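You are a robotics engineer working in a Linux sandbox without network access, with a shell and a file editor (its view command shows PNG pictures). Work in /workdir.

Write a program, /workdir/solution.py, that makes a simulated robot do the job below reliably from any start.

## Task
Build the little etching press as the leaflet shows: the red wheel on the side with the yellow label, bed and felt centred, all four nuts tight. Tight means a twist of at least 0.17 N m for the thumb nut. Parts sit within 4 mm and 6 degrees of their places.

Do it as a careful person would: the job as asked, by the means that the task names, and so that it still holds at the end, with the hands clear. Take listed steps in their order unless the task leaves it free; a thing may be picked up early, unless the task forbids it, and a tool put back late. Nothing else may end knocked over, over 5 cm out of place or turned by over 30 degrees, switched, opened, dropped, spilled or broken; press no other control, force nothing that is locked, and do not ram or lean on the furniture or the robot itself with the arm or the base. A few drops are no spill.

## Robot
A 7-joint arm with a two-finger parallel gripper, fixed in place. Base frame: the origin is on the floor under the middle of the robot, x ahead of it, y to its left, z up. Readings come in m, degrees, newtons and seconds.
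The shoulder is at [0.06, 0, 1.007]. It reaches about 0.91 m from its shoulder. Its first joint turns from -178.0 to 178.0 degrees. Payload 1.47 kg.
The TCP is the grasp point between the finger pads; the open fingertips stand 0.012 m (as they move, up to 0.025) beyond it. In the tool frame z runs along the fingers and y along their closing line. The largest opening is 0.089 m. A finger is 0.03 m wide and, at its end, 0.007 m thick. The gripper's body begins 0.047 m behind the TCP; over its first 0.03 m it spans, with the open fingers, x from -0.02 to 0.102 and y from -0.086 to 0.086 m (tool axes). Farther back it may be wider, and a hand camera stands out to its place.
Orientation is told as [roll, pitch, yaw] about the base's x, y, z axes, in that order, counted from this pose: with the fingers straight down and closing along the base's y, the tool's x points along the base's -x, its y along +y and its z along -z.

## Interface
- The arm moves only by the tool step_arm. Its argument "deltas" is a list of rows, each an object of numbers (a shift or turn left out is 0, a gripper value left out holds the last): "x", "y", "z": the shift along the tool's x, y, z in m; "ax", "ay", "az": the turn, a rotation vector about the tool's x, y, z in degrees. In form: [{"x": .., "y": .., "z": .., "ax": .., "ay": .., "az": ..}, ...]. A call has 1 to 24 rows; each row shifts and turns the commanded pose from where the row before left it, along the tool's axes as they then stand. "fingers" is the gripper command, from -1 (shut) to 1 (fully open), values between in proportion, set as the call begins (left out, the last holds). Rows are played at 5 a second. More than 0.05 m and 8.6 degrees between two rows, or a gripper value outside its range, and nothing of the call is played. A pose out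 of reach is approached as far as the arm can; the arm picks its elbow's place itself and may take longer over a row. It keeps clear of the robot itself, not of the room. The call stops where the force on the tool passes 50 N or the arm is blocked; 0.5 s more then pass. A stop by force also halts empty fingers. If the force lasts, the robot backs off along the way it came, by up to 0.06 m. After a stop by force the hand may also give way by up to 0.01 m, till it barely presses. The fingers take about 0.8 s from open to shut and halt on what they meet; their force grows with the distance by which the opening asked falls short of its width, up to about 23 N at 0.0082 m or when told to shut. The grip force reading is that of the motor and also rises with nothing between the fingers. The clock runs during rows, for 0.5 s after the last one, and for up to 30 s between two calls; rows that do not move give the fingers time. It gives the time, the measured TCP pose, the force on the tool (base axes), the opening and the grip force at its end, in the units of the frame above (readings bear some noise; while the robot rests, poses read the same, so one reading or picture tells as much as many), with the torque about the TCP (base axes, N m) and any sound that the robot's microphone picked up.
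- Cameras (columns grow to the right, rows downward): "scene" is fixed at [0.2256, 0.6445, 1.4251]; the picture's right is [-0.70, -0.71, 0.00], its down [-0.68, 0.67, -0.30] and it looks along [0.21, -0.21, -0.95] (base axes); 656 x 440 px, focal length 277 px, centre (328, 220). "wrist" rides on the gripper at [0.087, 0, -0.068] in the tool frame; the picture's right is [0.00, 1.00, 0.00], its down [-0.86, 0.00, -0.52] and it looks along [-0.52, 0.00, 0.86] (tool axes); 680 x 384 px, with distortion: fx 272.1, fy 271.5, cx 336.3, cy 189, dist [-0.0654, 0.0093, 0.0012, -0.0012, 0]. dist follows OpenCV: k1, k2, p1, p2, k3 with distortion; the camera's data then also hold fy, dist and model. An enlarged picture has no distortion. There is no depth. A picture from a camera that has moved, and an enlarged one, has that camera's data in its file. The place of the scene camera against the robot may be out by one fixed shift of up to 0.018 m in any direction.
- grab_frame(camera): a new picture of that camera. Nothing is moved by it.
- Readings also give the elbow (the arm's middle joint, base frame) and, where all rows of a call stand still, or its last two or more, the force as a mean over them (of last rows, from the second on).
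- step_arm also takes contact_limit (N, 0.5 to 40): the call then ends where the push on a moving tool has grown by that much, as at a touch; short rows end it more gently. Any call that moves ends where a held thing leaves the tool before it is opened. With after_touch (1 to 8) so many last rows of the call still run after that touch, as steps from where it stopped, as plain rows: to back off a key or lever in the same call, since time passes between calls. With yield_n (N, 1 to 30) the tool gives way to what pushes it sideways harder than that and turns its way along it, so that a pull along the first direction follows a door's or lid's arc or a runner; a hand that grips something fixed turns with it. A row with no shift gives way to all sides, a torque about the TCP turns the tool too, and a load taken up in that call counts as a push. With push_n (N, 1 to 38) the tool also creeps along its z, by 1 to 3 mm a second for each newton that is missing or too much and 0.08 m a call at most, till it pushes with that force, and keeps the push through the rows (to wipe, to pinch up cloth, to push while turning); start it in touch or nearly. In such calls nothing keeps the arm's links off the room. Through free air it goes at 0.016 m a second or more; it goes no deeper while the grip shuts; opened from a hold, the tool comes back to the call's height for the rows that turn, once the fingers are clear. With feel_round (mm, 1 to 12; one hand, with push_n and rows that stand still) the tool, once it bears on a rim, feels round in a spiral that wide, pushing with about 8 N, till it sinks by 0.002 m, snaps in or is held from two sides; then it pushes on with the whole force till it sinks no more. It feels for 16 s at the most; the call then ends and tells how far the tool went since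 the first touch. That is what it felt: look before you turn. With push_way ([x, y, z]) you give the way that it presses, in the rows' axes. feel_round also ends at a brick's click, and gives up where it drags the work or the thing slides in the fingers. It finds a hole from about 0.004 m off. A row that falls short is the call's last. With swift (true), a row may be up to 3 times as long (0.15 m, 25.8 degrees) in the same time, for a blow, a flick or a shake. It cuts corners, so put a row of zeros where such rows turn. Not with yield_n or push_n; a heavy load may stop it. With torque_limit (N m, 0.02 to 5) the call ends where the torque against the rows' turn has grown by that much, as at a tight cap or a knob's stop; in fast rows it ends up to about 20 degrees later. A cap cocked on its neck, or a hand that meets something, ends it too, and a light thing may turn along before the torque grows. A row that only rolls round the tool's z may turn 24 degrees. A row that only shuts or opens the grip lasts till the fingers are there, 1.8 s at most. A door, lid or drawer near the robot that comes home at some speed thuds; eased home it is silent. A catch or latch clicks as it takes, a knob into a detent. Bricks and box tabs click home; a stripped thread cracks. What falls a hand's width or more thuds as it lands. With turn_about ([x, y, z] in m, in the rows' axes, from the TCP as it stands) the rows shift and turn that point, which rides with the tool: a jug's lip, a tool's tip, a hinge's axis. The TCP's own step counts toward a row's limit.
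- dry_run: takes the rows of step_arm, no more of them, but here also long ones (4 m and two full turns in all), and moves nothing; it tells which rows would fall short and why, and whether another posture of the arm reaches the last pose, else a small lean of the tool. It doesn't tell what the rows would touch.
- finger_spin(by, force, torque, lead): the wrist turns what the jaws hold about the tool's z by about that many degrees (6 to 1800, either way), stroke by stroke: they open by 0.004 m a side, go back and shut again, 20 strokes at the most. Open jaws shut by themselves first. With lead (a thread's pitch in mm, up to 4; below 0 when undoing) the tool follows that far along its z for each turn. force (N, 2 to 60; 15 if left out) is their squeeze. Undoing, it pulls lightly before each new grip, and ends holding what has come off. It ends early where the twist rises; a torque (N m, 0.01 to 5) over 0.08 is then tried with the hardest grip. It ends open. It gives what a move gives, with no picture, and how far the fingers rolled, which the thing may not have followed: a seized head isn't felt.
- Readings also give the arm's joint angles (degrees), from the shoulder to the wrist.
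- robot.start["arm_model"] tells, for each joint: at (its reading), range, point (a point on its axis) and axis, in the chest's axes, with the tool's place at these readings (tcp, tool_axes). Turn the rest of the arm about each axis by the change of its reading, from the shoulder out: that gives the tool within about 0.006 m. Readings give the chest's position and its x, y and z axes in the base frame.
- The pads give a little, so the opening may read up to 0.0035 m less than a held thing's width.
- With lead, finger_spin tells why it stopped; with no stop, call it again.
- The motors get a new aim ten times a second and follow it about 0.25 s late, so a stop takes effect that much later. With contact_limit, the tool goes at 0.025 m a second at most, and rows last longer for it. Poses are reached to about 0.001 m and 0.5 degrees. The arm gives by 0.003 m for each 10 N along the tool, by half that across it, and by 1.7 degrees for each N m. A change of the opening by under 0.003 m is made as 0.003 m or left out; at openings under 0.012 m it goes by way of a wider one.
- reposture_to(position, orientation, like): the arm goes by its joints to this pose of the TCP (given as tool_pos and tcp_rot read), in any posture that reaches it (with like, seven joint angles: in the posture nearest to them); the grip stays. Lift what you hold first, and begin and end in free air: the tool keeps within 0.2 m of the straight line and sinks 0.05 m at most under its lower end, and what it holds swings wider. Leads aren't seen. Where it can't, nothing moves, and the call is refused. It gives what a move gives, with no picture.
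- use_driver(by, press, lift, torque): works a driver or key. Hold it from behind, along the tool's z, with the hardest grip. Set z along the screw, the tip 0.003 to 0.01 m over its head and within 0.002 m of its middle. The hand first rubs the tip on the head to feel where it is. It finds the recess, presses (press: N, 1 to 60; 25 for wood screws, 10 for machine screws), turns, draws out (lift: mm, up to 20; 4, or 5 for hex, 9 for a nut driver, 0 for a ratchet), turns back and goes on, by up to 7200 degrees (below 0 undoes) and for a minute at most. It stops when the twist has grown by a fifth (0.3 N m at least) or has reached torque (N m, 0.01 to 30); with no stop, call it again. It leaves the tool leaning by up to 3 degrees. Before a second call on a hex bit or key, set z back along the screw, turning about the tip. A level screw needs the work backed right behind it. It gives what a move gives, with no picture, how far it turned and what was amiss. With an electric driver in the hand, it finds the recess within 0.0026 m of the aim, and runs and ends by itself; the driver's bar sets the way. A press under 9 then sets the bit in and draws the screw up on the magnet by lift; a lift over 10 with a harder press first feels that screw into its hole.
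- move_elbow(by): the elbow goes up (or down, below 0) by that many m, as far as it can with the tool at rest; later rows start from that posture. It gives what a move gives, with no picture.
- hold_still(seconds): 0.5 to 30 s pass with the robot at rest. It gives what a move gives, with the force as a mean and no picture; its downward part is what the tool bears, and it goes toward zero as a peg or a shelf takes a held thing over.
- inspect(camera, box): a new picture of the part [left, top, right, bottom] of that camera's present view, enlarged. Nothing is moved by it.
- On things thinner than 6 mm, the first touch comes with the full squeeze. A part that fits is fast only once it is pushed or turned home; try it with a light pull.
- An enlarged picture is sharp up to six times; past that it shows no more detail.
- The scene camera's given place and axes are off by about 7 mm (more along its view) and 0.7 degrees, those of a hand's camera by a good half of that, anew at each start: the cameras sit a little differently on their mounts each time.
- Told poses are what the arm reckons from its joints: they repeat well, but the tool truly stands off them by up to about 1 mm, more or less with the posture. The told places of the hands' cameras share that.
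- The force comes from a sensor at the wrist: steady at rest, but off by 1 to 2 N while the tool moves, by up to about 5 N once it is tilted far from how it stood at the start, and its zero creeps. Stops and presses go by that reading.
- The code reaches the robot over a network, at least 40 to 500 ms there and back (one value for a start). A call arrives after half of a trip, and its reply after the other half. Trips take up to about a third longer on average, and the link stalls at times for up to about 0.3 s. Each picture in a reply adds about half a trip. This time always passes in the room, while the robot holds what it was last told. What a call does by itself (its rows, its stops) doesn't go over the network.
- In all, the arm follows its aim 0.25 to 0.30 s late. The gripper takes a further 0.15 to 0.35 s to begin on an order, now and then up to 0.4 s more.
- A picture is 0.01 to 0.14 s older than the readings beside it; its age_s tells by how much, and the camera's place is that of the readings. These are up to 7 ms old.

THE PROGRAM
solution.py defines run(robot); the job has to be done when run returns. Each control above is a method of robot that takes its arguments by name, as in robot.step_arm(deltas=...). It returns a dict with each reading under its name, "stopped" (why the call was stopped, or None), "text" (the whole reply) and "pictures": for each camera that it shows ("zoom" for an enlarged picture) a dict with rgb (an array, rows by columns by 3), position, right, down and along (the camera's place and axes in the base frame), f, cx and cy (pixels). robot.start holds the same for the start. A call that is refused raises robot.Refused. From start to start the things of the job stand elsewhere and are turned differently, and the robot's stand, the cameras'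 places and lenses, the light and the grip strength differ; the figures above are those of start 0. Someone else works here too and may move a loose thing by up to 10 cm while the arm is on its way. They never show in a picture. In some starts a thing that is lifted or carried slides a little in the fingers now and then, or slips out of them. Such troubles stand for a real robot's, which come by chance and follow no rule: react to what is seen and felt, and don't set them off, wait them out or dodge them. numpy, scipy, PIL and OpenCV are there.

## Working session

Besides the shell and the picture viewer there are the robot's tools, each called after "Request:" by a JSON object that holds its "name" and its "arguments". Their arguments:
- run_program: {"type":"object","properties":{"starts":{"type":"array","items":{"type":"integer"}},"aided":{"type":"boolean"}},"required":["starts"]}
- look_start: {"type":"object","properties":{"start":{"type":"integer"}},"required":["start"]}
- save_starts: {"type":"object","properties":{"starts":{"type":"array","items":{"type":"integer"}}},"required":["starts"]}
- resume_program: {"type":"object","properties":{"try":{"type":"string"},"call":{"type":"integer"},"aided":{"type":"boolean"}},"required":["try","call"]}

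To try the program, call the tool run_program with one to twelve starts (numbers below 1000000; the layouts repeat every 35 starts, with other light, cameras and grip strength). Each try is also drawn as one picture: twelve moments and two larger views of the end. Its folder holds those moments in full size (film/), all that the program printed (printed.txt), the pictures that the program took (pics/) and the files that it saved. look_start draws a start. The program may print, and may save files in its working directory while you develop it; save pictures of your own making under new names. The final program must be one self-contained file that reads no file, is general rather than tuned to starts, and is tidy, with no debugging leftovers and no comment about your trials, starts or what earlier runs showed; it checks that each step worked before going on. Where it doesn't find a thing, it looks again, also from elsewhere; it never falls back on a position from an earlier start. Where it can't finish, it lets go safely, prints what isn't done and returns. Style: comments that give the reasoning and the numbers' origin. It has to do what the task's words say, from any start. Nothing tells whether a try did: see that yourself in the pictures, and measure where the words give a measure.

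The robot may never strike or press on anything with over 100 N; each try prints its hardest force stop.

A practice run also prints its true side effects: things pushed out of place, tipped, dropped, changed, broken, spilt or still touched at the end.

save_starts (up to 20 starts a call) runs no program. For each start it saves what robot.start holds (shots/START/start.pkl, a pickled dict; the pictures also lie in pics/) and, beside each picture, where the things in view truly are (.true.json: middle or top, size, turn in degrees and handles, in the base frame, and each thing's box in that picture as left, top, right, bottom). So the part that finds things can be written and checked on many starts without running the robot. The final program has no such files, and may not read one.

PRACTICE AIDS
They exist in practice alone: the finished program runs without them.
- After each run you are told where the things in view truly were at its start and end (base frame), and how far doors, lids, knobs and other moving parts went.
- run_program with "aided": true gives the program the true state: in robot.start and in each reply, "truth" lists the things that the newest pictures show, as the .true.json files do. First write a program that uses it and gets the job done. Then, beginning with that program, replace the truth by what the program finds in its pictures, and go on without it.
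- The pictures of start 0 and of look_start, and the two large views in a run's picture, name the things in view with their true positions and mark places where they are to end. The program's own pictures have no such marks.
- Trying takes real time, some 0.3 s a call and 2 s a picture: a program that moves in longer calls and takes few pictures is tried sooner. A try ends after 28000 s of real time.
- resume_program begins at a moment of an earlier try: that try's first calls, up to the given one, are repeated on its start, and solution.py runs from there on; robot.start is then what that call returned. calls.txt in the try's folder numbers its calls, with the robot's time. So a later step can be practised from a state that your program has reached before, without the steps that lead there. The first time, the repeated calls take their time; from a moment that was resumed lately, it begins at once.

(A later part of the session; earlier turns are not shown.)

```bash
cd /workdir && cat dev/c_shapes.py dev/d_search.py dev/d_tcalib.py
```

```text
# ---------------------------------------------------------------------------
# The kit. All sizes were measured by fitting these shapes to close pictures.
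# Standing parts have their origin in the middle of their underside, rollers
# in the middle of their barrel.
# ---------------------------------------------------------------------------
CHEEK_Y, STUD_X = 37.0, 27.0  # middle of a cheek, and of a stud
SLOT_Z, REST_Z, POST_Z, STUD_Z = 21.5, 46.5, 93.0, 109.0  # slot floor, bed rests, cheek tops, stud tips
BOARD_Z, RISER_Z = 8.0, 17.0


def frame_shape():
    """The bed runs along x, and the yellow label lies on the side of -y."""
    post = prism([(8.45, 9.6), (36, 9.6), (36, POST_Z), (10.3, POST_Z), (8.45, 89.7)], 1, 32.05, 41.95)
    sill = box((-8.45, 8.45), (32.05, 41.95), (9.6, SLOT_Z))
    rest = box((61.2, 70.8), (-32.8, 32.8), (9.6, REST_Z - 5))
    pad = box((61.2, 70.8), (-32.8, 32.8), (REST_Z - 5, REST_Z))
    lip = prism([(27.5, REST_Z), (32.8, REST_Z), (32.8, 50.9), (29.8, 50.9)], 0, 61.2, 70.8)
    stud = lathe([(3, POST_Z), (3, STUD_Z - 2), (2, STUD_Z)], 18) + (STUD_X, CHEEK_Y, 0)
    base = box((-94.4, 94.4), (-45.4, 45.4), (3.2, 9.6))
    label = box((42.9, 91.2), (-45.1, -34), (9.5, 9.95))
    return Shape("frame", [("green", [base] + mirrored([post], X, Y) + mirrored([sill], Y) + mirrored([rest], X)),
                           ("grey", mirrored([pad], X) + mirrored([lip, stud], X, Y)), ("yellow", [label])], spacing=3)


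def slider_shape(name, colour, notched):
    """A body that fits the slot, between two flanges that are chamfered underneath."""
    top = 8 if notched else 16
    flange = prism([(6.6, 0), (8.5, 0), (8.5, top), (5.5, top), (5.5, 1.9)], 0, -12, 12)
    solids = mirrored([flange], Y) + [box((-8, 8), (-5.5, 5.5), (0, top))]
    if notched:
        ear = prism([(4.3, 8), (12, 8), (12, 16), (7.2, 16), (4.3, 12.4)], 1, 5.5, 8.5)
        wall = prism([(4.3, 8), (8, 8), (8, 16), (7.2, 16), (4.3, 12.4)], 1, -5.5, 5.5)
        solids += mirrored([ear], X, Y) + mirrored([wall], X)
    return Shape(name, [(colour, solids)], spacing=1, flips=[Z], rests=(-Z, X, -X, Y, -Y, Z), widths=(24, 17, 16))


def drum(radius, a, b, chamfer=1.2, sides=24):
    """A cylinder along y from a to b."""
    profile = [(radius - chamfer, a), (radius, a + chamfer), (radius, b - chamfer), (radius - chamfer, b)]
    return lathe(profile, sides)[:, [0, 2, 1]]


def hole(radius, x, z):
    return lathe([(radius, z)]) + (x, 0, 0), Z if z else -Z


def slab_shape(name, colour, length, width, height, rests=(-Z, Z), **more):
    slab = box((-length / 2, length / 2), (-width / 2, width / 2), (0, height))
    return Shape(name, [(colour, [slab])], flips=(X, Y, Z), rests=rests, **more)


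def roller_board_shape():
    """The board with two V cradles for each roller and two risers each for bed and felt."""
    solids = [box((-120, 120), (-105, 105), (0, BOARD_Z))]
    for x, middle, top in ((32, -35, 24), (88, -15, 32)):
        half = prism([(0, BOARD_Z), (14, BOARD_Z), (14, top), (12, top), (0, top - 9)], 1, 17, 23)
        solids += [s + (x, middle, 0) for s in mirrored([half], X, Y)]
    for x, y, reach in ((-60, -35, 35), (-30, 69.5, 55)):
        solids += [s + (x, y, 0) for s in mirrored([box((reach - 4, reach + 4), (-20, 20), (BOARD_Z, RISER_Z))], X)]
    return Shape("roller board", [("wood", solids)], spacing=3)


def fittings_board_shape():
    """The board with two risers for each yoke bar."""
    risers = [box((x - 3, x + 3), (65, 75), (BOARD_Z, RISER_Z)) for x in (39, 67)]
    board = box((-110, 110), (-105, 105), (0, BOARD_Z))
    return Shape("fittings board", [("wood", [board] + mirrored(risers, X))], spacing=3)


def rounded(half, low, high, radius):
    """The outline of a plate with round corners."""
    return [(side * (half - radius + radius * np.cos(a)), z)
            for side in (-1, 1) for a in np.radians([0, 30, 60, 90])
            for z in (high - radius + radius * np.sin(a), low + radius - radius * np.sin(a))]


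FRAME = frame_shape()
BEARING = slider_shape("bearing", "brass", True)
BLOCK = slider_shape("pressure block", "blue", False)
BARREL = drum(13, -27.2, 27.2, sides=36)
DRIVE = Shape("drive roller", [("red", [drum(27, -66.2, -56.2, sides=48)]),
                               ("grey", [BARREL, drum(3.7, -56.2, 46.7, 0.5), drum(7.4, -69.2, -66.2, 0.5)])],
              spacing=1.5, axis=Y, widths=(26, 0, 0), weight=3)
ROLLER = Shape("top roller", [("grey", [BARREL, drum(3.7, -42, 42, 0.5)] + mirrored([drum(7.8, 33.1, 41.1)], Y))],
               spacing=1.5, flips=[Z], axis=Y, widths=(26, 0, 0), weight=2.5)
BED = slab_shape("bed", "grey", 170, 54, 6, spacing=3, widths=(0, 54, 0), weight=1.5)
FELT = slab_shape("felt", "cream", 110, 52, 2.8, spacing=2.5, widths=(0, 52, 0))
YOKE = slab_shape("yoke bar", "grey", 72, 14, 7.8, rests=(-Z, Y, -Y, Z), spacing=1.5, widths=(72, 14, 8),
                  marks=[hole(3.7, x, z) for x in (-27.2, 27.2) for z in (0, 7.8)])
NUT = Shape("thumb nut", [("brass", [lathe([(12.5, 6), (12.5, 14), (11.55, 15)], 36), lathe([(8.1, 0), (8.1, 6)])])],
            [hole(4.35, 0, 15), hole(4.35, 0, 0)], 1, axis=Z, rests=(-Z, X, Z), widths=(0, 25, 15))
ROLLER_BOARD, FITTINGS_BOARD = roller_board_shape(), fittings_board_shape()
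# The leaflet's panel leans back from its foot, which is taken as the origin.
LEAFLET = Shape("leaflet", [("paper", [prism([(0, 0), (3, 0), (155, 264), (152, 264)], 0, -212, 212)])], spacing=6)


def fingertip(opening):
    """How far the fingertips stand beyond the TCP. Each finger swings on a 55 mm link."""
    return np.sqrt(55 ** 2 - (opening / 2 - 8.9) ** 2) - 29.6


def finger_shape(opening):
    """Both fingers in tool axes, exactly enough to calibrate the camera on: a pad on a plate."""
    pad = prism(rounded(14.6, -35, -1.5, 2.6), 1, 0.05, 2.15)
    plate = prism(rounded(15.8, -36, 0, 3.85), 1, 2.15, 7.1)
    solids = mirrored([s + (0, opening / 2, fingertip(opening)) for s in (pad, plate)], Y)
    shape = Shape("fingers", [("grey", solids)], spacing=1)
    shape.keep_edges(shape.point[:, 2] > fingertip(opening) - 28)  # farther back the links join in
    return shape


@functools.lru_cache(None)
def hand(opening, whole=True):
    """The hand's outer form in tool axes: all of it, or only the jaws that its camera sees."""
    y, z = opening / 2, fingertip(opening)
    pad = box((-14.6, 14.6), (y, y + 3), (z - 36, z - 1.5))
    plate = prism([(-15.8, z - 36), (-15.8, z - 2.3), (-13.5, z), (13.5, z), (15.8, z - 2.3), (15.8, z - 36)],
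                  1, y + 2.15, y + 7.1)
    back = prism([(y + 5, z - 8), (y + 7.1, z - 8), (y + 14.2, z - 12), (y + 20, z - 44), (y + 5, z - 44)], 0, -8, 8)
    link = prism([(y + 3, z - 36), (y + 20, z - 36), (y + 42, z - 46), (y + 42, z - 66), (50, -77), (0, -47)],
                 0, -20, 20)
    palm = box((-20, 20), (-52, 52), (-77, -47))
    body = np.vstack([box((-20, 20), (-52, 52), (-77,)), box((-42, 42), (-55, 55), (-110, -160))])
    wrist = lathe([(50, -160), (65, -200), (65, -310)], 12)
    camera = box((68, 103), (-22, 22), (-90, -50))
    strut = np.vstack([box((68, 103), (-12, 12), (-90, -70)), box((20,), (-12, 12), (-150, -90))])
    socket = box((-60, -20), (-19, 19), (-120, -77))  # the dark box opposite the camera
    return Solids(mirrored([pad, plate, back, link], Y) + ([palm, body, wrist, camera, strut, socket] if whole else []))


# ---------------------------------------------------------------------------
# Searching for a shape's pose among many candidates
# ---------------------------------------------------------------------------
RANDOM = np.random.default_rng(1)
# The ways in which a candidate may move: shifts along, and turns about, x, y and z.
ANY, LEVEL, FLAT, PINCHED = np.array([[1, 1, 1, 1, 1, 1], [1, 1, 1, 0, 0, 1], [1, 1, 0, 0, 0, 1], [1, 0, 1, 0, 1, 0]])


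def rate(shape, poses, views, spread, colour=True):
    """A quick score for each of many poses, from edges within spread mm and from colours."""
    total, count = np.zeros(len(poses)), np.zeros(len(poses))
    for view in views:
        seen = (inv(view.camera) @ poses).astype(np.float32)
        R, p = np.ascontiguousarray(seen[:, :3, :3].transpose(0, 2, 1)), seen[:, None, :3, 3]
        towards = -np.einsum("nij,nj->ni", R, p[:, 0] + shape.middle @ R)
        kinds, kind = np.unique((towards @ DIRECTIONS.T).argmax(1), return_inverse=True)
        edges, skin = (np.array(column)[kind] for column in zip(*map(shape.aspect, kinds)))

        def pixels(points):
            local = points @ R + p
            flat = local[..., :2] / np.maximum(local[..., 2:], 1)
            spot = (flat * np.float32(view.f) + np.float32(view.centre + 0.5)).astype(np.int32)
            column, row = (np.clip(spot[..., k], 0, view.size[k] - 1) for k in (0, 1))
            return flat, row, column, (column == spot[..., 0]) & (row == spot[..., 1]) & view.clear()[row, column]

        flat, row, column, shown = pixels(np.float32(shape.point)[edges])
        along = np.float32(shape.along)[edges] @ R
        along = along[..., :2] - flat * along[..., 2:]
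        way = np.round(np.arctan2(along[..., 1], along[..., 0]) * 8 / np.pi).astype(int) % 8
        maps, step = view.edge_maps(int(spread * view.scale(poses[0, :3, 3]) + 0.5))
        total += (maps[way, row // step, column // step] * shown).mean(1) / 127
        count += shown.mean(1)
        if colour:
            _, row, column, shown = pixels(np.float32(shape.skin)[skin])
            total += 0.4 * (view.paints(shape.paints)[shape.skin_paint[skin], row, column] * shown).mean(1)
    return total / (count + 0.3)


def scattered(shape, poses, count, mm, degrees, ways=ANY, axes=np.eye(3)):
    """count copies of each pose, shifted and turned about its middle at random."""
    poses = np.repeat(poses, count, 0)
    steps = RANDOM.choice([0.4, 1], (len(poses), 1)) * RANDOM.normal(0, ways * np.repeat([mm, degrees], 3), (len(poses), 6))
    middles = poses[:, :3, :3] @ shape.middle + poses[:, :3, 3] + steps[:, :3] @ axes[:3, :3].T
    poses[:, :3, :3] = Rotation.from_rotvec(steps[:, 3:] @ axes[:3, :3].T, degrees=True).as_matrix() @ poses[:, :3, :3]
    poses[:, :3, 3] = middles - poses[:, :3, :3] @ shape.middle
    return poses


def distinct(shape, poses, count, apart):
    """The first so many poses that differ by more than apart mm at some corner of the shape's box."""
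    marks = box(*zip(shape.low, shape.high))
    if shape.axis is not None:
        marks = shape.middle + shape.radius * np.array([shape.axis, -shape.axis])
    spots = [np.einsum("nij,kj->nki", poses[:, :3, :3], apply(S, marks)) + poses[:, None, :3, 3] for S in shape.twins]
    free, chosen = np.ones(len(poses), bool), []
    while free.any() and len(chosen) < count:
        chosen.append(free.argmax())
        for other in spots:
            free &= np.linalg.norm(other - spots[0][chosen[-1]], axis=2).max(1) > apart
    return poses[chosen]


def climb(shape, poses, views, spreads, keep=60, ways=ANY, axes=np.eye(3), colour=True):
    """Let the best candidates climb the score at ever finer spreads; returns them best first."""
    for spread in spreads:
        scores = np.concatenate([rate(shape, poses[k:k + 1000], views, spread, colour)
                                 for k in range(0, len(poses), 1000)])
        poses = distinct(shape, poses[np.argsort(-scores)[:3000]], keep, 1.5 * spread + 1)
        for _ in range(3):
            tries = scattered(shape, poses, 16, spread, np.degrees(spread / shape.radius), ways, axes)
            tries[::16] = poses
            scores = rate(shape, tries, views, spread, colour).reshape(-1, 16)
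            poses = tries.reshape(-1, 16, 4, 4)[np.arange(len(poses)), scores.argmax(1)]
        keep = max(keep * 2 // 3, 4)
    return distinct(shape, poses[np.argsort(-scores.max(1))], keep, 1.5 * spread + 1)


def match(shape, T, views, others=(), slack=0.5):
    """How well the views bear out that pose: 1 if all edges and all colours are as they should be."""
    right = count = 0
    for view in views:
        index = shape.seen_skin(apply(inv(T), view.eye))
        index = index[view.shows(apply(T, shape.skin[index]), others)]
        column, row = view.project(apply(T, shape.skin[index])).round().astype(int).T
        right += (view.paints(shape.paints)[shape.skin_paint[index], row, column] + 1).sum(dtype=float) / 2
        count += len(index)
    # Edges that lie inside another thing are hidden, but speak against the pose all the same.
    depth = -np.min([other.distance(apply(inv(U) @ T, shape.point)) for other, U in others] or [0], 0)
    buried = np.clip((depth - 0.8) / 1.5, 0, 1).mean()
    # Gloss and reflections spoil some of the colour, so it counts for less than the edges.
    # With a little doubt, a pose that hides all but a line or two of the shape cannot score high.
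    return agreement(shape, T, views, others, slack, 0.12) * np.sqrt(right / (count + 5)) * (1 - buried)


def telling_patch(shape):
    """The middle and the rms radius of the shape's most telling paint."""
    points = shape.skin[shape.skin_paint == 0]
    return points.mean(0), np.sqrt(points.var(0).sum())


def blobs(shape, views, spots, count, known=(), within=()):
    """The spots at which the views agree best on a patch of the shape's paint and size.

    Only what shows against the solids within counts. Known things of that paint,
    and the leaflet with its drawings of all parts, are left out.
    """
    paint, size = shape.paints[0], telling_patch(shape)[1]
    alike = [(corners, T) for other, T in known for corners, colour in other.painted
             if colour == paint or other is LEAFLET or {colour, paint} in ({"grey", "cream"}, {"brass", "yellow"})]
    total, seen = np.zeros(len(spots)), np.full(len(spots), 0.5)
    for view in views:
        mask = (view.paints((paint,))[0] > 0) & view.striking() & view.clear() & ~view.cover(alike, 1.5)
        if within:
            mask &= view.cover(within)
        ratio = min(1.0, 4 / (size * view.scale(spots.mean(0))))
        small = cv2.resize(np.float32(mask), None, fx=ratio, fy=ratio, interpolation=cv2.INTER_AREA)
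        # Taking off the surroundings keeps wider areas of that colour from counting.
        near, far = (cv2.GaussianBlur(small, (0, 0), sigma, borderType=cv2.BORDER_CONSTANT) for sigma in (3, 8))
        pixels = view.project(spots)
        index = np.flatnonzero(((pixels > 0) & (pixels < view.size - 1)).all(1))
        column, row = pixels[index].T
        shown = view.clear()[row.astype(int), column.astype(int)]
        total[index] += shown * map_coordinates(near - 0.7 * far, (np.array([row, column]) + 0.5) * ratio - 0.5, order=1)
        seen[index] += shown
    # A single view leaves the height open; low is then likelier than high.
    scores, found = total / seen - 5e-4 * (spots[:, 2] - spots[:, 2].min()), []
    while len(found) < count and scores.max() > 0.03:
        found.append(spots[scores.argmax()])
        scores[np.linalg.norm((spots - found[-1]) * (1, 1, 0.4), axis=1) < 1.4 * size] = 0
    return found


def best_fit(shape, poses, views, spread, others=(), guesses=(), ways=ANY, axes=np.eye(3), colour=True):
    """The best match and pose that candidates lead to, which may be off by about spread mm."""
    middle = poses[:, :3, 3].mean(0)
    fine = max(0.4, 0.8 / max(view.scale(middle) for view in views))
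    spreads = np.geomspace(max(spread, 2 * fine), fine, 3 + (spread > 4 * fine))
    prior = stiffness(np.where(ways, [20, 20, 20, 60, 60, 60], 0.02), axes)
    fits = [fit(shape, T, views, fine * np.array([4, 3, 2, 1.5, 1.2, 1]), others, prior)
            for T in (*climb(shape, poses, views, spreads, 60, ways, axes, colour)[:5], *guesses)]
    score = match if colour else agreement
    return max(((score(shape, T, views, others, fine), T) for T in fits), key=lambda found: found[0])


def cropped(shape, views, spot):
    """The views cut down to that place, and to as many pixels as the shape needs."""
    crops = (view.crop(spot, 2 * shape.radius + 8, 150 / shape.radius + 1) for view in views)
    return [crop for crop in crops if crop]


def locate(shape, views, spot, others=(), guesses=(), tumbled=True):
    """The best match and pose for a shape whose telling patch lies about that spot.

    It is sought first as it would lie at rest, then any way up. Since the second
    search has more freedom to fit by chance, it has to do clearly better.
    """
    centre, size = telling_patch(shape)
    views = cropped(shape, views, spot)
    if not views:
        return 0.0, shift(*(spot - centre))

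    def search(R, guesses, ways):
        poses = np.tile(np.eye(4), (len(R), 1, 1))
        poses[:, :3, :3], poses[:, :3, 3] = R, spot - R @ centre
        poses = scattered(shape, poses, 1, 0.35 * size + 1, 2, ways)
        return best_fit(shape, poses, views, 0.15 * size + 0.5, others, guesses, ways)

    rests = RANDOM.choice([aligning(down, -Z)[:3, :3] for down in shape.rests], 3000)
    resting = search(Rotation.from_euler("z", RANDOM.uniform(0, 7, (3000, 1))).as_matrix() @ rests,
                     [levelled(shape, T) for T in guesses], LEVEL)
    if not tumbled:
        return resting
    score, T = search(Rotation.random(6000, RANDOM).as_matrix(), [resting[1], *guesses], ANY)
    return (score, T) if score > 1.07 * resting[0] else resting


def information(shape, T, eye, others):
    """How much the edges that show from the eye would tell of the shape's pose."""
    index = shape.seen_edges(apply(inv(T), eye))
    points = apply(T, shape.point[index])
    across = np.cross(shape.along[index] @ T[:3, :3].T, unit(points - eye))
    J = motion_columns(points, across, apply(T, shape.middle))[in_sight(points, eye, others)]
    return J.T @ J


def levelled(shape, T):
    """The pose turned about the shape's middle into the nearest way to rest."""
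    downs = shape.rests @ T[:3, :3].T
    if shape.axis is not None:  # a round thing rests on any side
        sideways = np.abs(shape.rests @ shape.axis) < 0.5
        axis = T[:3, :3] @ shape.axis
        downs[sideways] = unit(axis * axis[2] - Z + 1e-9)
    return about(apply(T, shape.middle), aligning(downs[downs[:, 2].argmin()], -Z)) @ T


def label_seen(T, views):
    """The share of the label's place that is yellow in the views, if the frame has that pose."""
    points, yellow = apply(T, FRAME.skin[FRAME.skin_paint == FRAME.paints.index("yellow")]), [0]
    for view in views:
        column, row = view.project(points[view.shows(points, [(FRAME, T)])]).round().astype(int).T
        yellow += list(view.paints(("yellow",))[0, row, column] > 0)
    return np.mean(yellow)


def bench_top(views, leaflet, known):
    """The corners of the bench top in the leaflet's axes, as far as 150 mm behind its foot.

    Each edge runs along one of those axes, and is the first line, going outward,
    across which the pictures turn darker or less like wood for most of its length.
    """
    xs, ys = np.arange(-750, 751, 5), np.arange(-450, 1, 5)
    points = apply(leaflet, box(xs, ys, [0]))
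    warmth = np.ma.masked_all((len(views), len(points)))
    for values, view in zip(warmth, views):
        pixels = view.project(points)
        index = np.flatnonzero(((pixels > 0) & (pixels < view.size - 1)).all(1))
        column, row = pixels[index].astype(int).T
        free = (view.clear() & ~view.cover([(shape.corners, T) for shape, T in known]))[row, column]
        values[index[free]] = tones(view.rgb[row, column])[free] @ (1, 1, 1)
    warmth = warmth.reshape(len(views), len(xs), len(ys))

    def edge(steps, warmth, outer):
        """The steps run along the last axis. Where no edge shows, the outermost of them is taken."""
        index = np.flatnonzero(outer)[np.argsort(np.abs(steps[outer]))]
        drops = (warmth[..., index[:-3]] - warmth[..., index[3:]]).reshape(-1, len(index) - 3)
        share = (drops > 0.25).filled(False).sum(0) / (drops.count(0) + 4)
        steep = share > max(0.45, 0.7 * share.max())
        return steps[index[steep.argmax() + 3 if steep.any() else -1]]

    near = edge(ys, warmth[:, np.abs(xs) < 400], ys < -150)
    warmth = warmth[..., ys > near + 10].transpose(0, 2, 1)
    return box((edge(xs, warmth, xs < -300), edge(xs, warmth, xs > 300)), (near, 150), [0])


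def find_fingers(mount, view):
    """A first calibration: shift the camera till it sees the fingers where they are."""
    fingers, bare = finger_shape(view.opening), view.redrawn(view.rgb, view.f, view.centre)
    bare.blockers = []
    # The told place of the camera is off by about 4 mm along each axis.
    poses = np.array([view.tool @ shift(*d) for d in itertools.product(np.arange(-15, 16, 1.5), repeat=3)])
    poses = climb(fingers, poses, [bare], (1, 0.6, 0.3), 20, LEVEL, colour=False)
    fits = [fit(fingers, T, [bare], (0.7, 0.5, 0.4, 0.3), prior=stiffness([9, 9, 9, 0.3, 0.3, 0.3])) for T in poses[:5]]
    best = max(fits, key=lambda T: agreement(fingers, T, [bare], slack=0.15))
    mount[:] = inv(view.told) @ view.tool @ inv(best) @ view.camera
    return fingers, view.tool, bare


def calibrate(mount, frame, frame_views, finger_sights, reaches):
    """Find the wrist camera's true place on the hand, and return the frame's pose.

    The fingers, whose place is known, fix the camera's position; the frame, seen
    from several sides, fixes its axes. mount is changed in place. Each view may
    also be off by a shift of its own, as the arm's true pose is.
    """
    size = 12 + 3 * len(frame_views)
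    for reach in reaches:
        H, g = np.zeros((size, size)), np.zeros(size)
        H[:6, :6] = stiffness([10, 10, 10, 1, 1, 1])
        H[6:12, 6:12] = UPRIGHT
        H[12:, 12:] = np.eye(size - 12) / 0.3 ** 2
        for k, (shape, T, view) in enumerate([(FRAME, frame, v) for v in frame_views] + finger_sights):
            index = shown_edges(shape, T, view)
            if len(index) <= 5:
                continue
            points, across, miss, weight = edge_equations(shape, T, view, index, reach if shape is FRAME else 0.4)
            J = np.zeros((len(index), size))
            J[:, :6] = -motion_columns(points, across, view.eye) @ np.kron(np.eye(2), view.camera[:3, :3])
            if shape is FRAME:
                J[:, 6:12] = motion_columns(points, across, frame[:3, 3])
                J[:, 12 + 3 * k:15 + 3 * k] = across
            else:
                weight = 9 * weight  # the fingers are three times nearer
            H += J.T @ (J * weight[:, None])
            g += J.T @ (weight * miss)
        step = np.linalg.solve(H, g)
        mount[:] = mount @ nudged(np.eye(4), step[:6])
        frame = nudged(frame, step[6:12])
    return frame
```

```bash
cd /workdir && cat dev/e_arm.py dev/f_world.py
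```

```text
# ---------------------------------------------------------------------------
# The arm
# ---------------------------------------------------------------------------
DOWN = np.diag([-1.0, 1.0, -1.0])  # the tool's axes at tcp_rot = 0
WIDE = 89  # the jaws' largest opening


class Mishap(Exception):
    """Something near spot is not as it was thought to be: look again before going on."""

    def __init__(self, what, spot=None):
        super().__init__(what)
        self.spot = spot


class Arm:
    """The robot's controls in poses and mm, and a model of what the arm reaches."""

    def __init__(self, robot):
        self.robot = robot
        start, model = robot.start, robot.start["arm_model"]
        chest = pose(np.array(start["chest axes"]).T, 1000 * np.array(start["chest position"]))
        self.rest = np.radians(model["at"])
        self.pivots = apply(chest, 1000 * np.array(model["point"]))
        self.axes = unit(model["axis"]) @ chest[:3, :3].T
        self.rest_tool = chest @ pose(np.array(model["tool_axes"]).T, 1000 * np.array(model["tcp"]))
        self.shoulder = self.pivots[1]
        self.aim = np.eye(4)
        self.read(start)
        wrist = start["pictures"]["wrist"]
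        self.lens = wrist["f"], np.array([wrist["cx"], wrist["cy"]]), np.array(wrist["rgb"].shape[1::-1])
        self.mount, self.wood = np.eye(4), WOOD
        self.camera, self.pictures = inv(self.tool) @ View(wrist, self.mount, self.wood).told, 1

    def call(self, control, **arguments):
        try:
            return getattr(self.robot, control)(**arguments)
        except self.robot.Refused as refusal:
            self.aim = self.tool
            raise Mishap(f"{control} was refused ({refusal})", self.tool[:3, 3]) from None

    def read(self, reply):
        """Take in a reply. aim is the commanded pose, from which the next rows count."""
        R = Rotation.from_euler("xyz", reply["tcp_rot"], degrees=True).as_matrix()
        self.tool = pose(R @ DOWN, 1000 * np.array(reply["tool_pos"]))
        self.opening = 1000 * reply["grip_width"]
        self.force, self.moment = np.array(reply["force"]), np.array(reply["moment"])
        self.joints = np.array(reply["joint angles"])
        self.stopped = reply.get("stopped") or ""
        # Readings are noisier than the sum of the rows, but a stop voids that sum.
        distance, degrees = gap(self.aim, self.tool)
        self.aim = blend(self.aim, self.tool, 1 if self.stopped or distance > 3 or degrees > 1.5 else 0.2)

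    def forward(self, joints):
        """The tool's poses, and their Jacobians, for rows of joint angles (rad)."""
        T, axes, pivots = np.tile(np.eye(4), (len(joints), 1, 1)), [], []
        for axis, pivot, change in zip(self.axes, self.pivots, (joints - self.rest).T):
            axes.append(T[:, :3, :3] @ axis)
            pivots.append(T[:, :3, :3] @ pivot + T[:, :3, 3])
            R = Rotation.from_rotvec(change[:, None] * axis).as_matrix()
            T = T @ pose(R, pivot - R @ pivot)
        T = T @ self.rest_tool
        return T, np.concatenate([np.cross(axes, T[:, :3, 3] - pivots), axes], 2).transpose(1, 2, 0)

    def solve(self, tools):
        """Joint angles (degrees) for a row of poses, with the elbow up; nan where out of reach."""
        x, z, out = tools[:, :3, 0], tools[:, :3, 2], tools[:, :3, 3] - self.shoulder
        level = x + x[:, 2:] / (1 - z[:, 2:]) * (z - Z)  # the tool's x, once its z is turned straight down
        joints = np.tile(np.radians([0.0, 10, 0, 100, 0, 75, 0]), (len(tools), 1))
        joints[:, 0] = np.arctan2(out[:, 1], out[:, 0])
        joints[:, 6] = joints[:, 0] - np.arctan2(level[:, 1], level[:, 0])
        # A radian counts like 300 mm, about the length of the hand.
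        # The third joint, which swings the elbow out, is made dear to use.
        weight, cost = np.repeat([1 / 300, 1], 3), 1e-3 * np.diag([1, 1, 30, 1, 1, 1, 1])
        todo = np.arange(len(tools))
        for _ in range(14):
            if not len(todo):
                break
            now, J = self.forward(joints[todo])
            twist = np.cross(now[:, :3, :3], tools[todo, :3, :3], axis=1).sum(2) / 2
            miss = weight * np.c_[tools[todo, :3, 3] - now[:, :3, 3], twist]
            Jt = J.transpose(0, 2, 1) * weight
            step = np.linalg.solve(Jt @ Jt.transpose(0, 2, 1) + cost, Jt @ miss[..., None])[..., 0]
            joints[todo] += step / np.maximum(1, np.abs(step).max(1, keepdims=True) / 0.6)
            todo = todo[np.abs(miss).max(1) > 1e-3]
        joints[todo] = np.nan
        return wrap(np.degrees(joints))

    def strain(self, tools):
        """For a row of poses: 0 where easy, 1 at the edge of what is used, inf beyond."""
        q = self.solve(tools).T
        # The arm is straight at an elbow angle of 24 degrees; near that, and near
        # the end of a joint's range, it swings its elbow about or falls short.
        share = np.max([(abs(q[0]) - 150) / 20, (75 - q[3]) / 35, (q[3] - 140) / 22, (abs(q[4]) - 40) / 40,
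                        (20 - q[5]) / 50, (q[5] - 125) / 30, (abs(q[6]) - 120) / 42], 0)
        return np.where(share <= 1, np.maximum(share, 0), np.inf)

    def play(self, poses, stride=40, settle=1, **options):
        """Move through the poses in straight lines, stride mm a row. False if the move was stopped.

        Rows stay a little under the robot's limits of 50 mm and 8.6 degrees.
        """
        aims = [self.aim]
        for goal in poses:
            begin, (distance, degrees) = aims[-1], gap(aims[-1], goal)
            count = int(max(distance / stride, degrees / 8)) + 1
            aims += [blend(begin, goal, (k + 1) / count) for k in range(count)]
        aims = aims[1:] + aims[-1:] * settle
        for first in range(0, len(aims), 24):
            rows = []
            for aim in aims[first:first + 24]:
                # An arm that has fallen behind catches up row by row. And since the robot
                # rounds each row to 0.1 mm, what is lost is carried over to the next.
                distance, degrees = gap(self.aim, aim)
                step = inv(self.aim) @ blend(self.aim, aim, 1 / max(1, distance / 49, degrees / 8.4))
                mm, degrees = step[:3, 3].round(1), rotvec(step).round(1)
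                self.aim = self.aim @ nudged(np.eye(4), np.r_[mm, np.radians(degrees)])
                rows.append(dict(zip(("x", "y", "z", "ax", "ay", "az"), map(float, (*mm / 1000, *degrees)))))
            self.read(self.call("step_arm", deltas=rows, **options))
            if self.stopped:
                return False
        return True

    def swing(self, goal):
        """Poses on the straight line from here to the goal, turned as the joints would turn the hand."""
        end = self.solve(goal[None])[0]
        end = np.where(np.isnan(end), self.joints, end)
        count = int(max(np.abs(end - self.joints).max() / 8, gap(self.aim, goal)[0] / 35)) + 2
        path = self.forward(np.radians(np.linspace(self.joints, end, count)))[0]
        path[:, :3, 3] = np.linspace(self.aim[:3, 3], goal[:3, 3], count)
        path[0], path[-1] = self.aim, goal
        return path

    def fingers(self, opening):
        """Drive the fingers to an opening in mm, and wait till they are there."""
        self.play([], settle=3, fingers=float(np.clip(opening / 44.4 - 1, -1, 1)))

    def pause(self):
        """Let the arm come to rest, so that the force reads true."""
        self.read(self.call("hold_still", seconds=0.5))

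    def raise_elbow(self):
        """Bring the elbow back up if it has swung out to the side, where it might sweep the leaflet over."""
        if abs(np.prod(np.sin(np.radians(self.joints[1:3])))) > 0.6:
            self.read(self.call("move_elbow", by=0.3))

    def spin(self, **options):
        self.read(self.call("finger_spin", **options))
        self.aim = self.tool

    def picture(self, pixel, zoom):
        """An enlarged wrist picture round that pixel of the whole view."""
        size = self.lens[2]
        half = size / zoom / 2
        middle = np.clip(pixel, half, size - half)
        corners = [int(round(v)) for v in (*(middle - half), *(middle + half))]
        reply = self.call("inspect", camera="wrist", box=corners)
        view = View(reply["pictures"]["zoom"], self.mount, self.wood)
        # The camera's told place is steadier than the tool's reading. So the offset
        # between the two is averaged, and the tool's pose is taken from the camera's.
        self.pictures += 1
        self.camera = blend(self.camera, inv(self.tool) @ view.told, 1 / self.pictures)
        view.tool, view.opening = view.told @ inv(self.camera), self.opening
        view.blockers = [(hand(round(self.opening), False), view.tool)]
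        return view

    def picture_of(self, points, room=1.25):
        """The most enlarged picture (6 times at most) that holds all the points."""
        f, centre, size = self.lens
        local = apply(inv(self.tool @ self.camera @ self.mount), points)
        flat = local[:, :2] / np.maximum(local[:, 2:], 1e-3)
        barrel = 1 - 0.06 * np.minimum((flat ** 2).sum(1, keepdims=True), 2)  # the lens's k1
        pixels = np.clip(centre + f * flat * barrel, 0, size)
        low, high = pixels.min(0), pixels.max(0)
        return self.picture((low + high) / 2, np.clip(np.min(size / (room * (high - low) + 1)), 1, 6))

    def panorama(self):
        """One sharp picture of all that lies beyond the open fingertips, from six enlarged ones."""
        f, centre, size = 780.0, np.array([1000.0, 550.0]), (2000, 760)
        canvas, gains = np.zeros((size[1], size[0], 3), np.float32), np.zeros(size[::-1], np.float32)
        for spot in itertools.product((0.5, 0.17, 0.83), (0.505, 0.17)):
            tile = self.picture(self.lens[2] * spot, 2.9)
            warp = np.c_[f / tile.f * np.eye(2), centre - f / tile.f * tile.centre]
            rgb = cv2.warpAffine(tile.rgb, warp, size, borderMode=cv2.BORDER_REPLICATE)
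            covered = cv2.warpAffine(np.ones_like(tile.rgb[..., 0]), warp, size) > 0
            # Each tile has its own exposure; the overlap tells by how much it differs.
            old, new = covered & (gains > 0), covered & (gains == 0)
            gain = (canvas[old].sum() + 1) / (rgb[old].sum() + 1)
            canvas[new], gains[new] = gain * rgb[new], gain
        # Away from the seams each tile gets its exposure back, so that bright places stay in range.
        canvas /= cv2.blur(np.where(gains > 0, gains, 1), (301, 301))[..., None]
        return tile.redrawn(np.uint8(np.minimum(canvas, 255)), f, centre)

    def viewpoint(self, target, distance, side, slant, lean=20):
        """The tool pose from which the camera sees target at that distance.

        side is the direction, seen from the target, in which the camera lies and
        slant the angle of the line of sight from the vertical. lean is the angle
        between that line and the fingers, 31 for the middle of the picture; less
        keeps the target farther from the fingertips.
        """
        R = (turn(Z, side) @ turn(Y, 180 + slant - lean) @ turn(Z, 180))[:3, :3]
        eye = target + distance * (turn(Z, side) @ turn(Y, slant))[:3, 2]
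        return pose(R, eye - R @ self.camera[:3, 3])


# ---------------------------------------------------------------------------
# What is known of the bench, and moving clear of it
# ---------------------------------------------------------------------------
class Seat:
    """A part's place in the frame's axes. It may be let go up to drop mm above it."""

    def __init__(self, shape, x, y, z, drop):
        self.shape, self.pose, self.drop = shape, shift(x, y, z), drop


# The leaflet's steps in their order. Each height is the sum of the parts below.
# The slot is deeper than the fingers are long, so a bearing slides the last bit by
# itself; and the lips beside the bed keep the fingers from going all the way down.
# The nuts go on crosswise, so that each yoke bar is soon held.
SEATS = [
    *(Seat(BEARING, 0, y, SLOT_Z, 12) for y in (CHEEK_Y, -CHEEK_Y)),
    Seat(DRIVE, 0, 0, 33.5, 2),
    Seat(BED, 0, 0, REST_Z, 6),
    Seat(FELT, 0, 0, 52.5, 6),
    Seat(ROLLER, 0, 0, 68.5, 2),
    *(Seat(BLOCK, 0, y, 76.5, 4) for y in (CHEEK_Y, -CHEEK_Y)),
    *(Seat(YOKE, 0, y, POST_Z, 4) for y in (CHEEK_Y, -CHEEK_Y)),
    *(Seat(NUT, i * STUD_X, j * CHEEK_Y, 101, 0) for i, j in ((1, 1), (-1, -1), (1, -1), (-1, 1))),
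]

# Where the boards' risers and cradles take the larger parts.
HOMES = {BED: (ROLLER_BOARD, [(-30, 69.5, RISER_Z)]), FELT: (ROLLER_BOARD, [(-60, -35, RISER_Z)]),
         ROLLER: (ROLLER_BOARD, [(32, -35, 30)]), DRIVE: (ROLLER_BOARD, [(88, -15, 38)]),
         YOKE: (FITTINGS_BOARD, [(-53, 70, RISER_Z), (53, 70, RISER_Z)])}


class Thing:
    """A shape at a pose; it unpacks as that pair."""

    def __init__(self, shape, T, score=0.0):
        self.shape, self.pose, self.score = shape, T, score
        self.seat = None  # the seat that it has been seen in
        self.width = None  # the width by which it is held
        self.tight = False
        self.tries = 0

    def __iter__(self):
        return iter((self.shape, self.pose))

    @property
    def middle(self):
        return apply(self.pose, self.shape.middle)

    def offset(self, goal):
        """By how many mm and degrees it is off that pose, as far as its symmetry lets one tell."""
        shape, local = self.shape, inv(goal) @ self.pose
        degrees = min(gap(local, S)[1] if shape.axis is None else angle((local @ S)[:3, :3] @ shape.axis, shape.axis)
                      for S in shape.twins)
        return np.linalg.norm(apply(local, shape.middle) - shape.middle), degrees


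def clearance(body, T, things, reach):
    """The distance from the body at T to the nearest of the things, up to reach."""
    least = reach
    for shape, U in things:
        local = inv(T) @ U
        if body.distance(apply(local, [shape.middle]), shape.radius + reach)[0] < shape.radius + reach - 0.1:
            least = min(least, body.distance(apply(local, shape.cloud), reach).min(),
                        shape.distance(apply(inv(local), body.corners), reach).min())
    return least


class World:
    """The things found so far."""

    def __init__(self):
        self.bench = 750.0  # a usual table height, till the frame has been measured
        self.top = None  # the bench top's corners in the leaflet's axes
        self.fixtures = {}  # the frame, the leaflet and the boards, by shape
        self.parts = []
        self.load = None  # the part in the jaws, with its pose in tool axes
        self.blocked = []  # tool poses on the way to which the hand has met something unknown

    @property
    def frame(self):
        return self.fixtures[FRAME].pose

    def things(self, but=None):
        return [thing for thing in (*self.fixtures.values(), *self.parts) if thing is not but]

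    def loose(self, but=None):
        return [part for part in self.parts if not part.seat and part is not but]

    def missing(self, shape):
        known = [part for part in (*self.parts, self.load) if part and part.shape is shape]
        return sum(seat.shape is shape for seat in SEATS) - len(known)

    def on_bench(self, shape, T):
        """Whether a part could lie there: over the bench top, and not behind the leaflet."""
        leaflet, corners = self.fixtures[LEAFLET].pose, apply(T, shape.corners)
        middle = apply(inv(leaflet) @ T, shape.middle)[:2]
        return ((middle > self.top.min(0)[:2]).all() and (middle < self.top.max(0)[:2]).all()
                and corners[:, 2].min() > self.bench - 8
                and in_sight(corners + 3 * Z, apply(leaflet, (0, -300, 300)), [(LEAFLET, leaflet)]).all())

    def move_frame(self, T):
        change = T @ inv(self.frame)
        self.fixtures[FRAME].pose = T
        for part in self.parts:
            if part.seat:
                part.pose = change @ part.pose

    def room(self, body, T, reach, but=None):
        """How far the body at T is from the bench and from all things on it, up to reach."""
        return min(apply(T, body.corners)[:, 2].min() - self.bench, clearance(body, T, self.things(but), reach))

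    def over(self, shape, T, but):
        """A loose part that keeps the shape from going straight up from T or down to it, if any."""
        points = np.vstack([apply(shift(z=rise) @ T, shape.cloud) for rise in (5, 12, 25, 45, 70)])
        for other in self.loose(but):
            if other.shape.distance(apply(inv(other.pose), points)).min() < -1.5:
                return other
        return None


class Pilot:
    """Moves the hand, and what it holds, clear of all known things."""

    def __init__(self, arm, world):
        self.arm, self.world = arm, world

    def bodies(self, tool, opening=None):
        load = self.world.load
        return [(hand(opening or round(self.arm.opening)), tool)] + ([(load.shape, tool @ load.pose)] if load else [])

    def room(self, tool, reach, opening=None):
        return min(self.world.room(body, T, reach) for body, T in self.bodies(tool, opening))

    def lifted(self, tool, height):
        """The pose raised, if need be, till nothing of the hand is under that height above the bench."""
        lowest = min(apply(T, body.corners)[:, 2].min() for body, T in self.bodies(tool))
        return shift(z=max(0, self.world.bench + height - lowest)) @ tool

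    def hover(self, tool, margin, opening=None):
        """The lowest pose straight over that one which can be reached from above with margin to spare."""
        rise = self.lifted(tool, STUD_Z + 10 + margin)[2, 3] - tool[2, 3]
        while rise > 0:
            spare = self.room(shift(z=rise) @ tool, margin + 20, opening) - margin
            if spare < 1:
                break
            rise = max(0, rise - spare)
        return shift(z=rise) @ tool

    def cruising(self, tool):
        """The pose raised to a height at which the hand may travel.

        The empty hand stays above the frame's height, in case something has been
        moved. A load is carried low, so that it does not go far if it slips.
        Till the leaflet is found, the hand stays above that too.
        """
        tool = self.lifted(tool, 300 if LEAFLET not in self.world.fixtures else 65 if self.world.load else 120)
        while (room := self.room(tool, 18)) < 17:
            tool = shift(z=max(17 - room, 6)) @ tool
        return tool

    def travel(self, goal):
        """Go up, across and down to the goal."""
        arm = self.arm
        arm.raise_elbow()
        path = arm.swing(goal)
        heights = maximum_filter1d([self.cruising(T)[2, 3] for T in path], 3)
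        path[:, 2, 3] = np.minimum(np.maximum.accumulate(heights), np.maximum.accumulate(heights[::-1])[::-1])
        # What has been raised out of reach is drawn in toward the shoulder.
        for _ in range(10):
            far = np.isnan(arm.solve(path)[:, 0])
            path[far, :2, 3] += 8 * unit(arm.shoulder[:2] - path[far, :2, 3])
        # A pose given twice makes a row of rest, which keeps the arm from cutting that corner.
        self.go([path[0], *path, path[-1], goal], 20 if self.world.load else 40)

    def go(self, poses, stride):
        """Move through free air, and make sure that the hand has got there."""
        arm = self.arm
        for _ in range(3):
            arm.play(poses, stride)
            self.check_load()
            if arm.stopped:
                raise Mishap(f"a move was stopped ({arm.stopped})", arm.tool[:3, 3])
            distance, degrees = gap(arm.tool, poses[-1])
            if distance < 1.2 and degrees < 0.7:
                return
            arm.aim, poses, stride = arm.tool, poses[-1:], 10
        if distance > 4 or degrees > 3:
            raise Mishap("the arm fell short of a pose", arm.tool[:3, 3])

    def check_load(self):
        """Raise a Mishap, and forget the load, if it has left the jaws."""
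        arm, part = self.arm, self.world.load
        if part and ("left the tool" in arm.stopped or arm.opening < part.width - 4.5):
            self.world.load = None
            raise Mishap(f"the {part.shape.name} slipped from the jaws", arm.tool[:3, 3])

    def withdraw(self):
        """Draw the open jaws back along themselves, rise till there is room, and open them wide."""
        arm = self.arm
        if self.room(arm.tool, 12, WIDE) < 12:
            arm.play([arm.aim @ shift(z=-25)], stride=4, settle=0, contact_limit=10)
            arm.play([self.hover(arm.aim, 12, WIDE)], stride=5, settle=0, contact_limit=10)
        if arm.opening < WIDE - 3:
            arm.fingers(WIDE)
```

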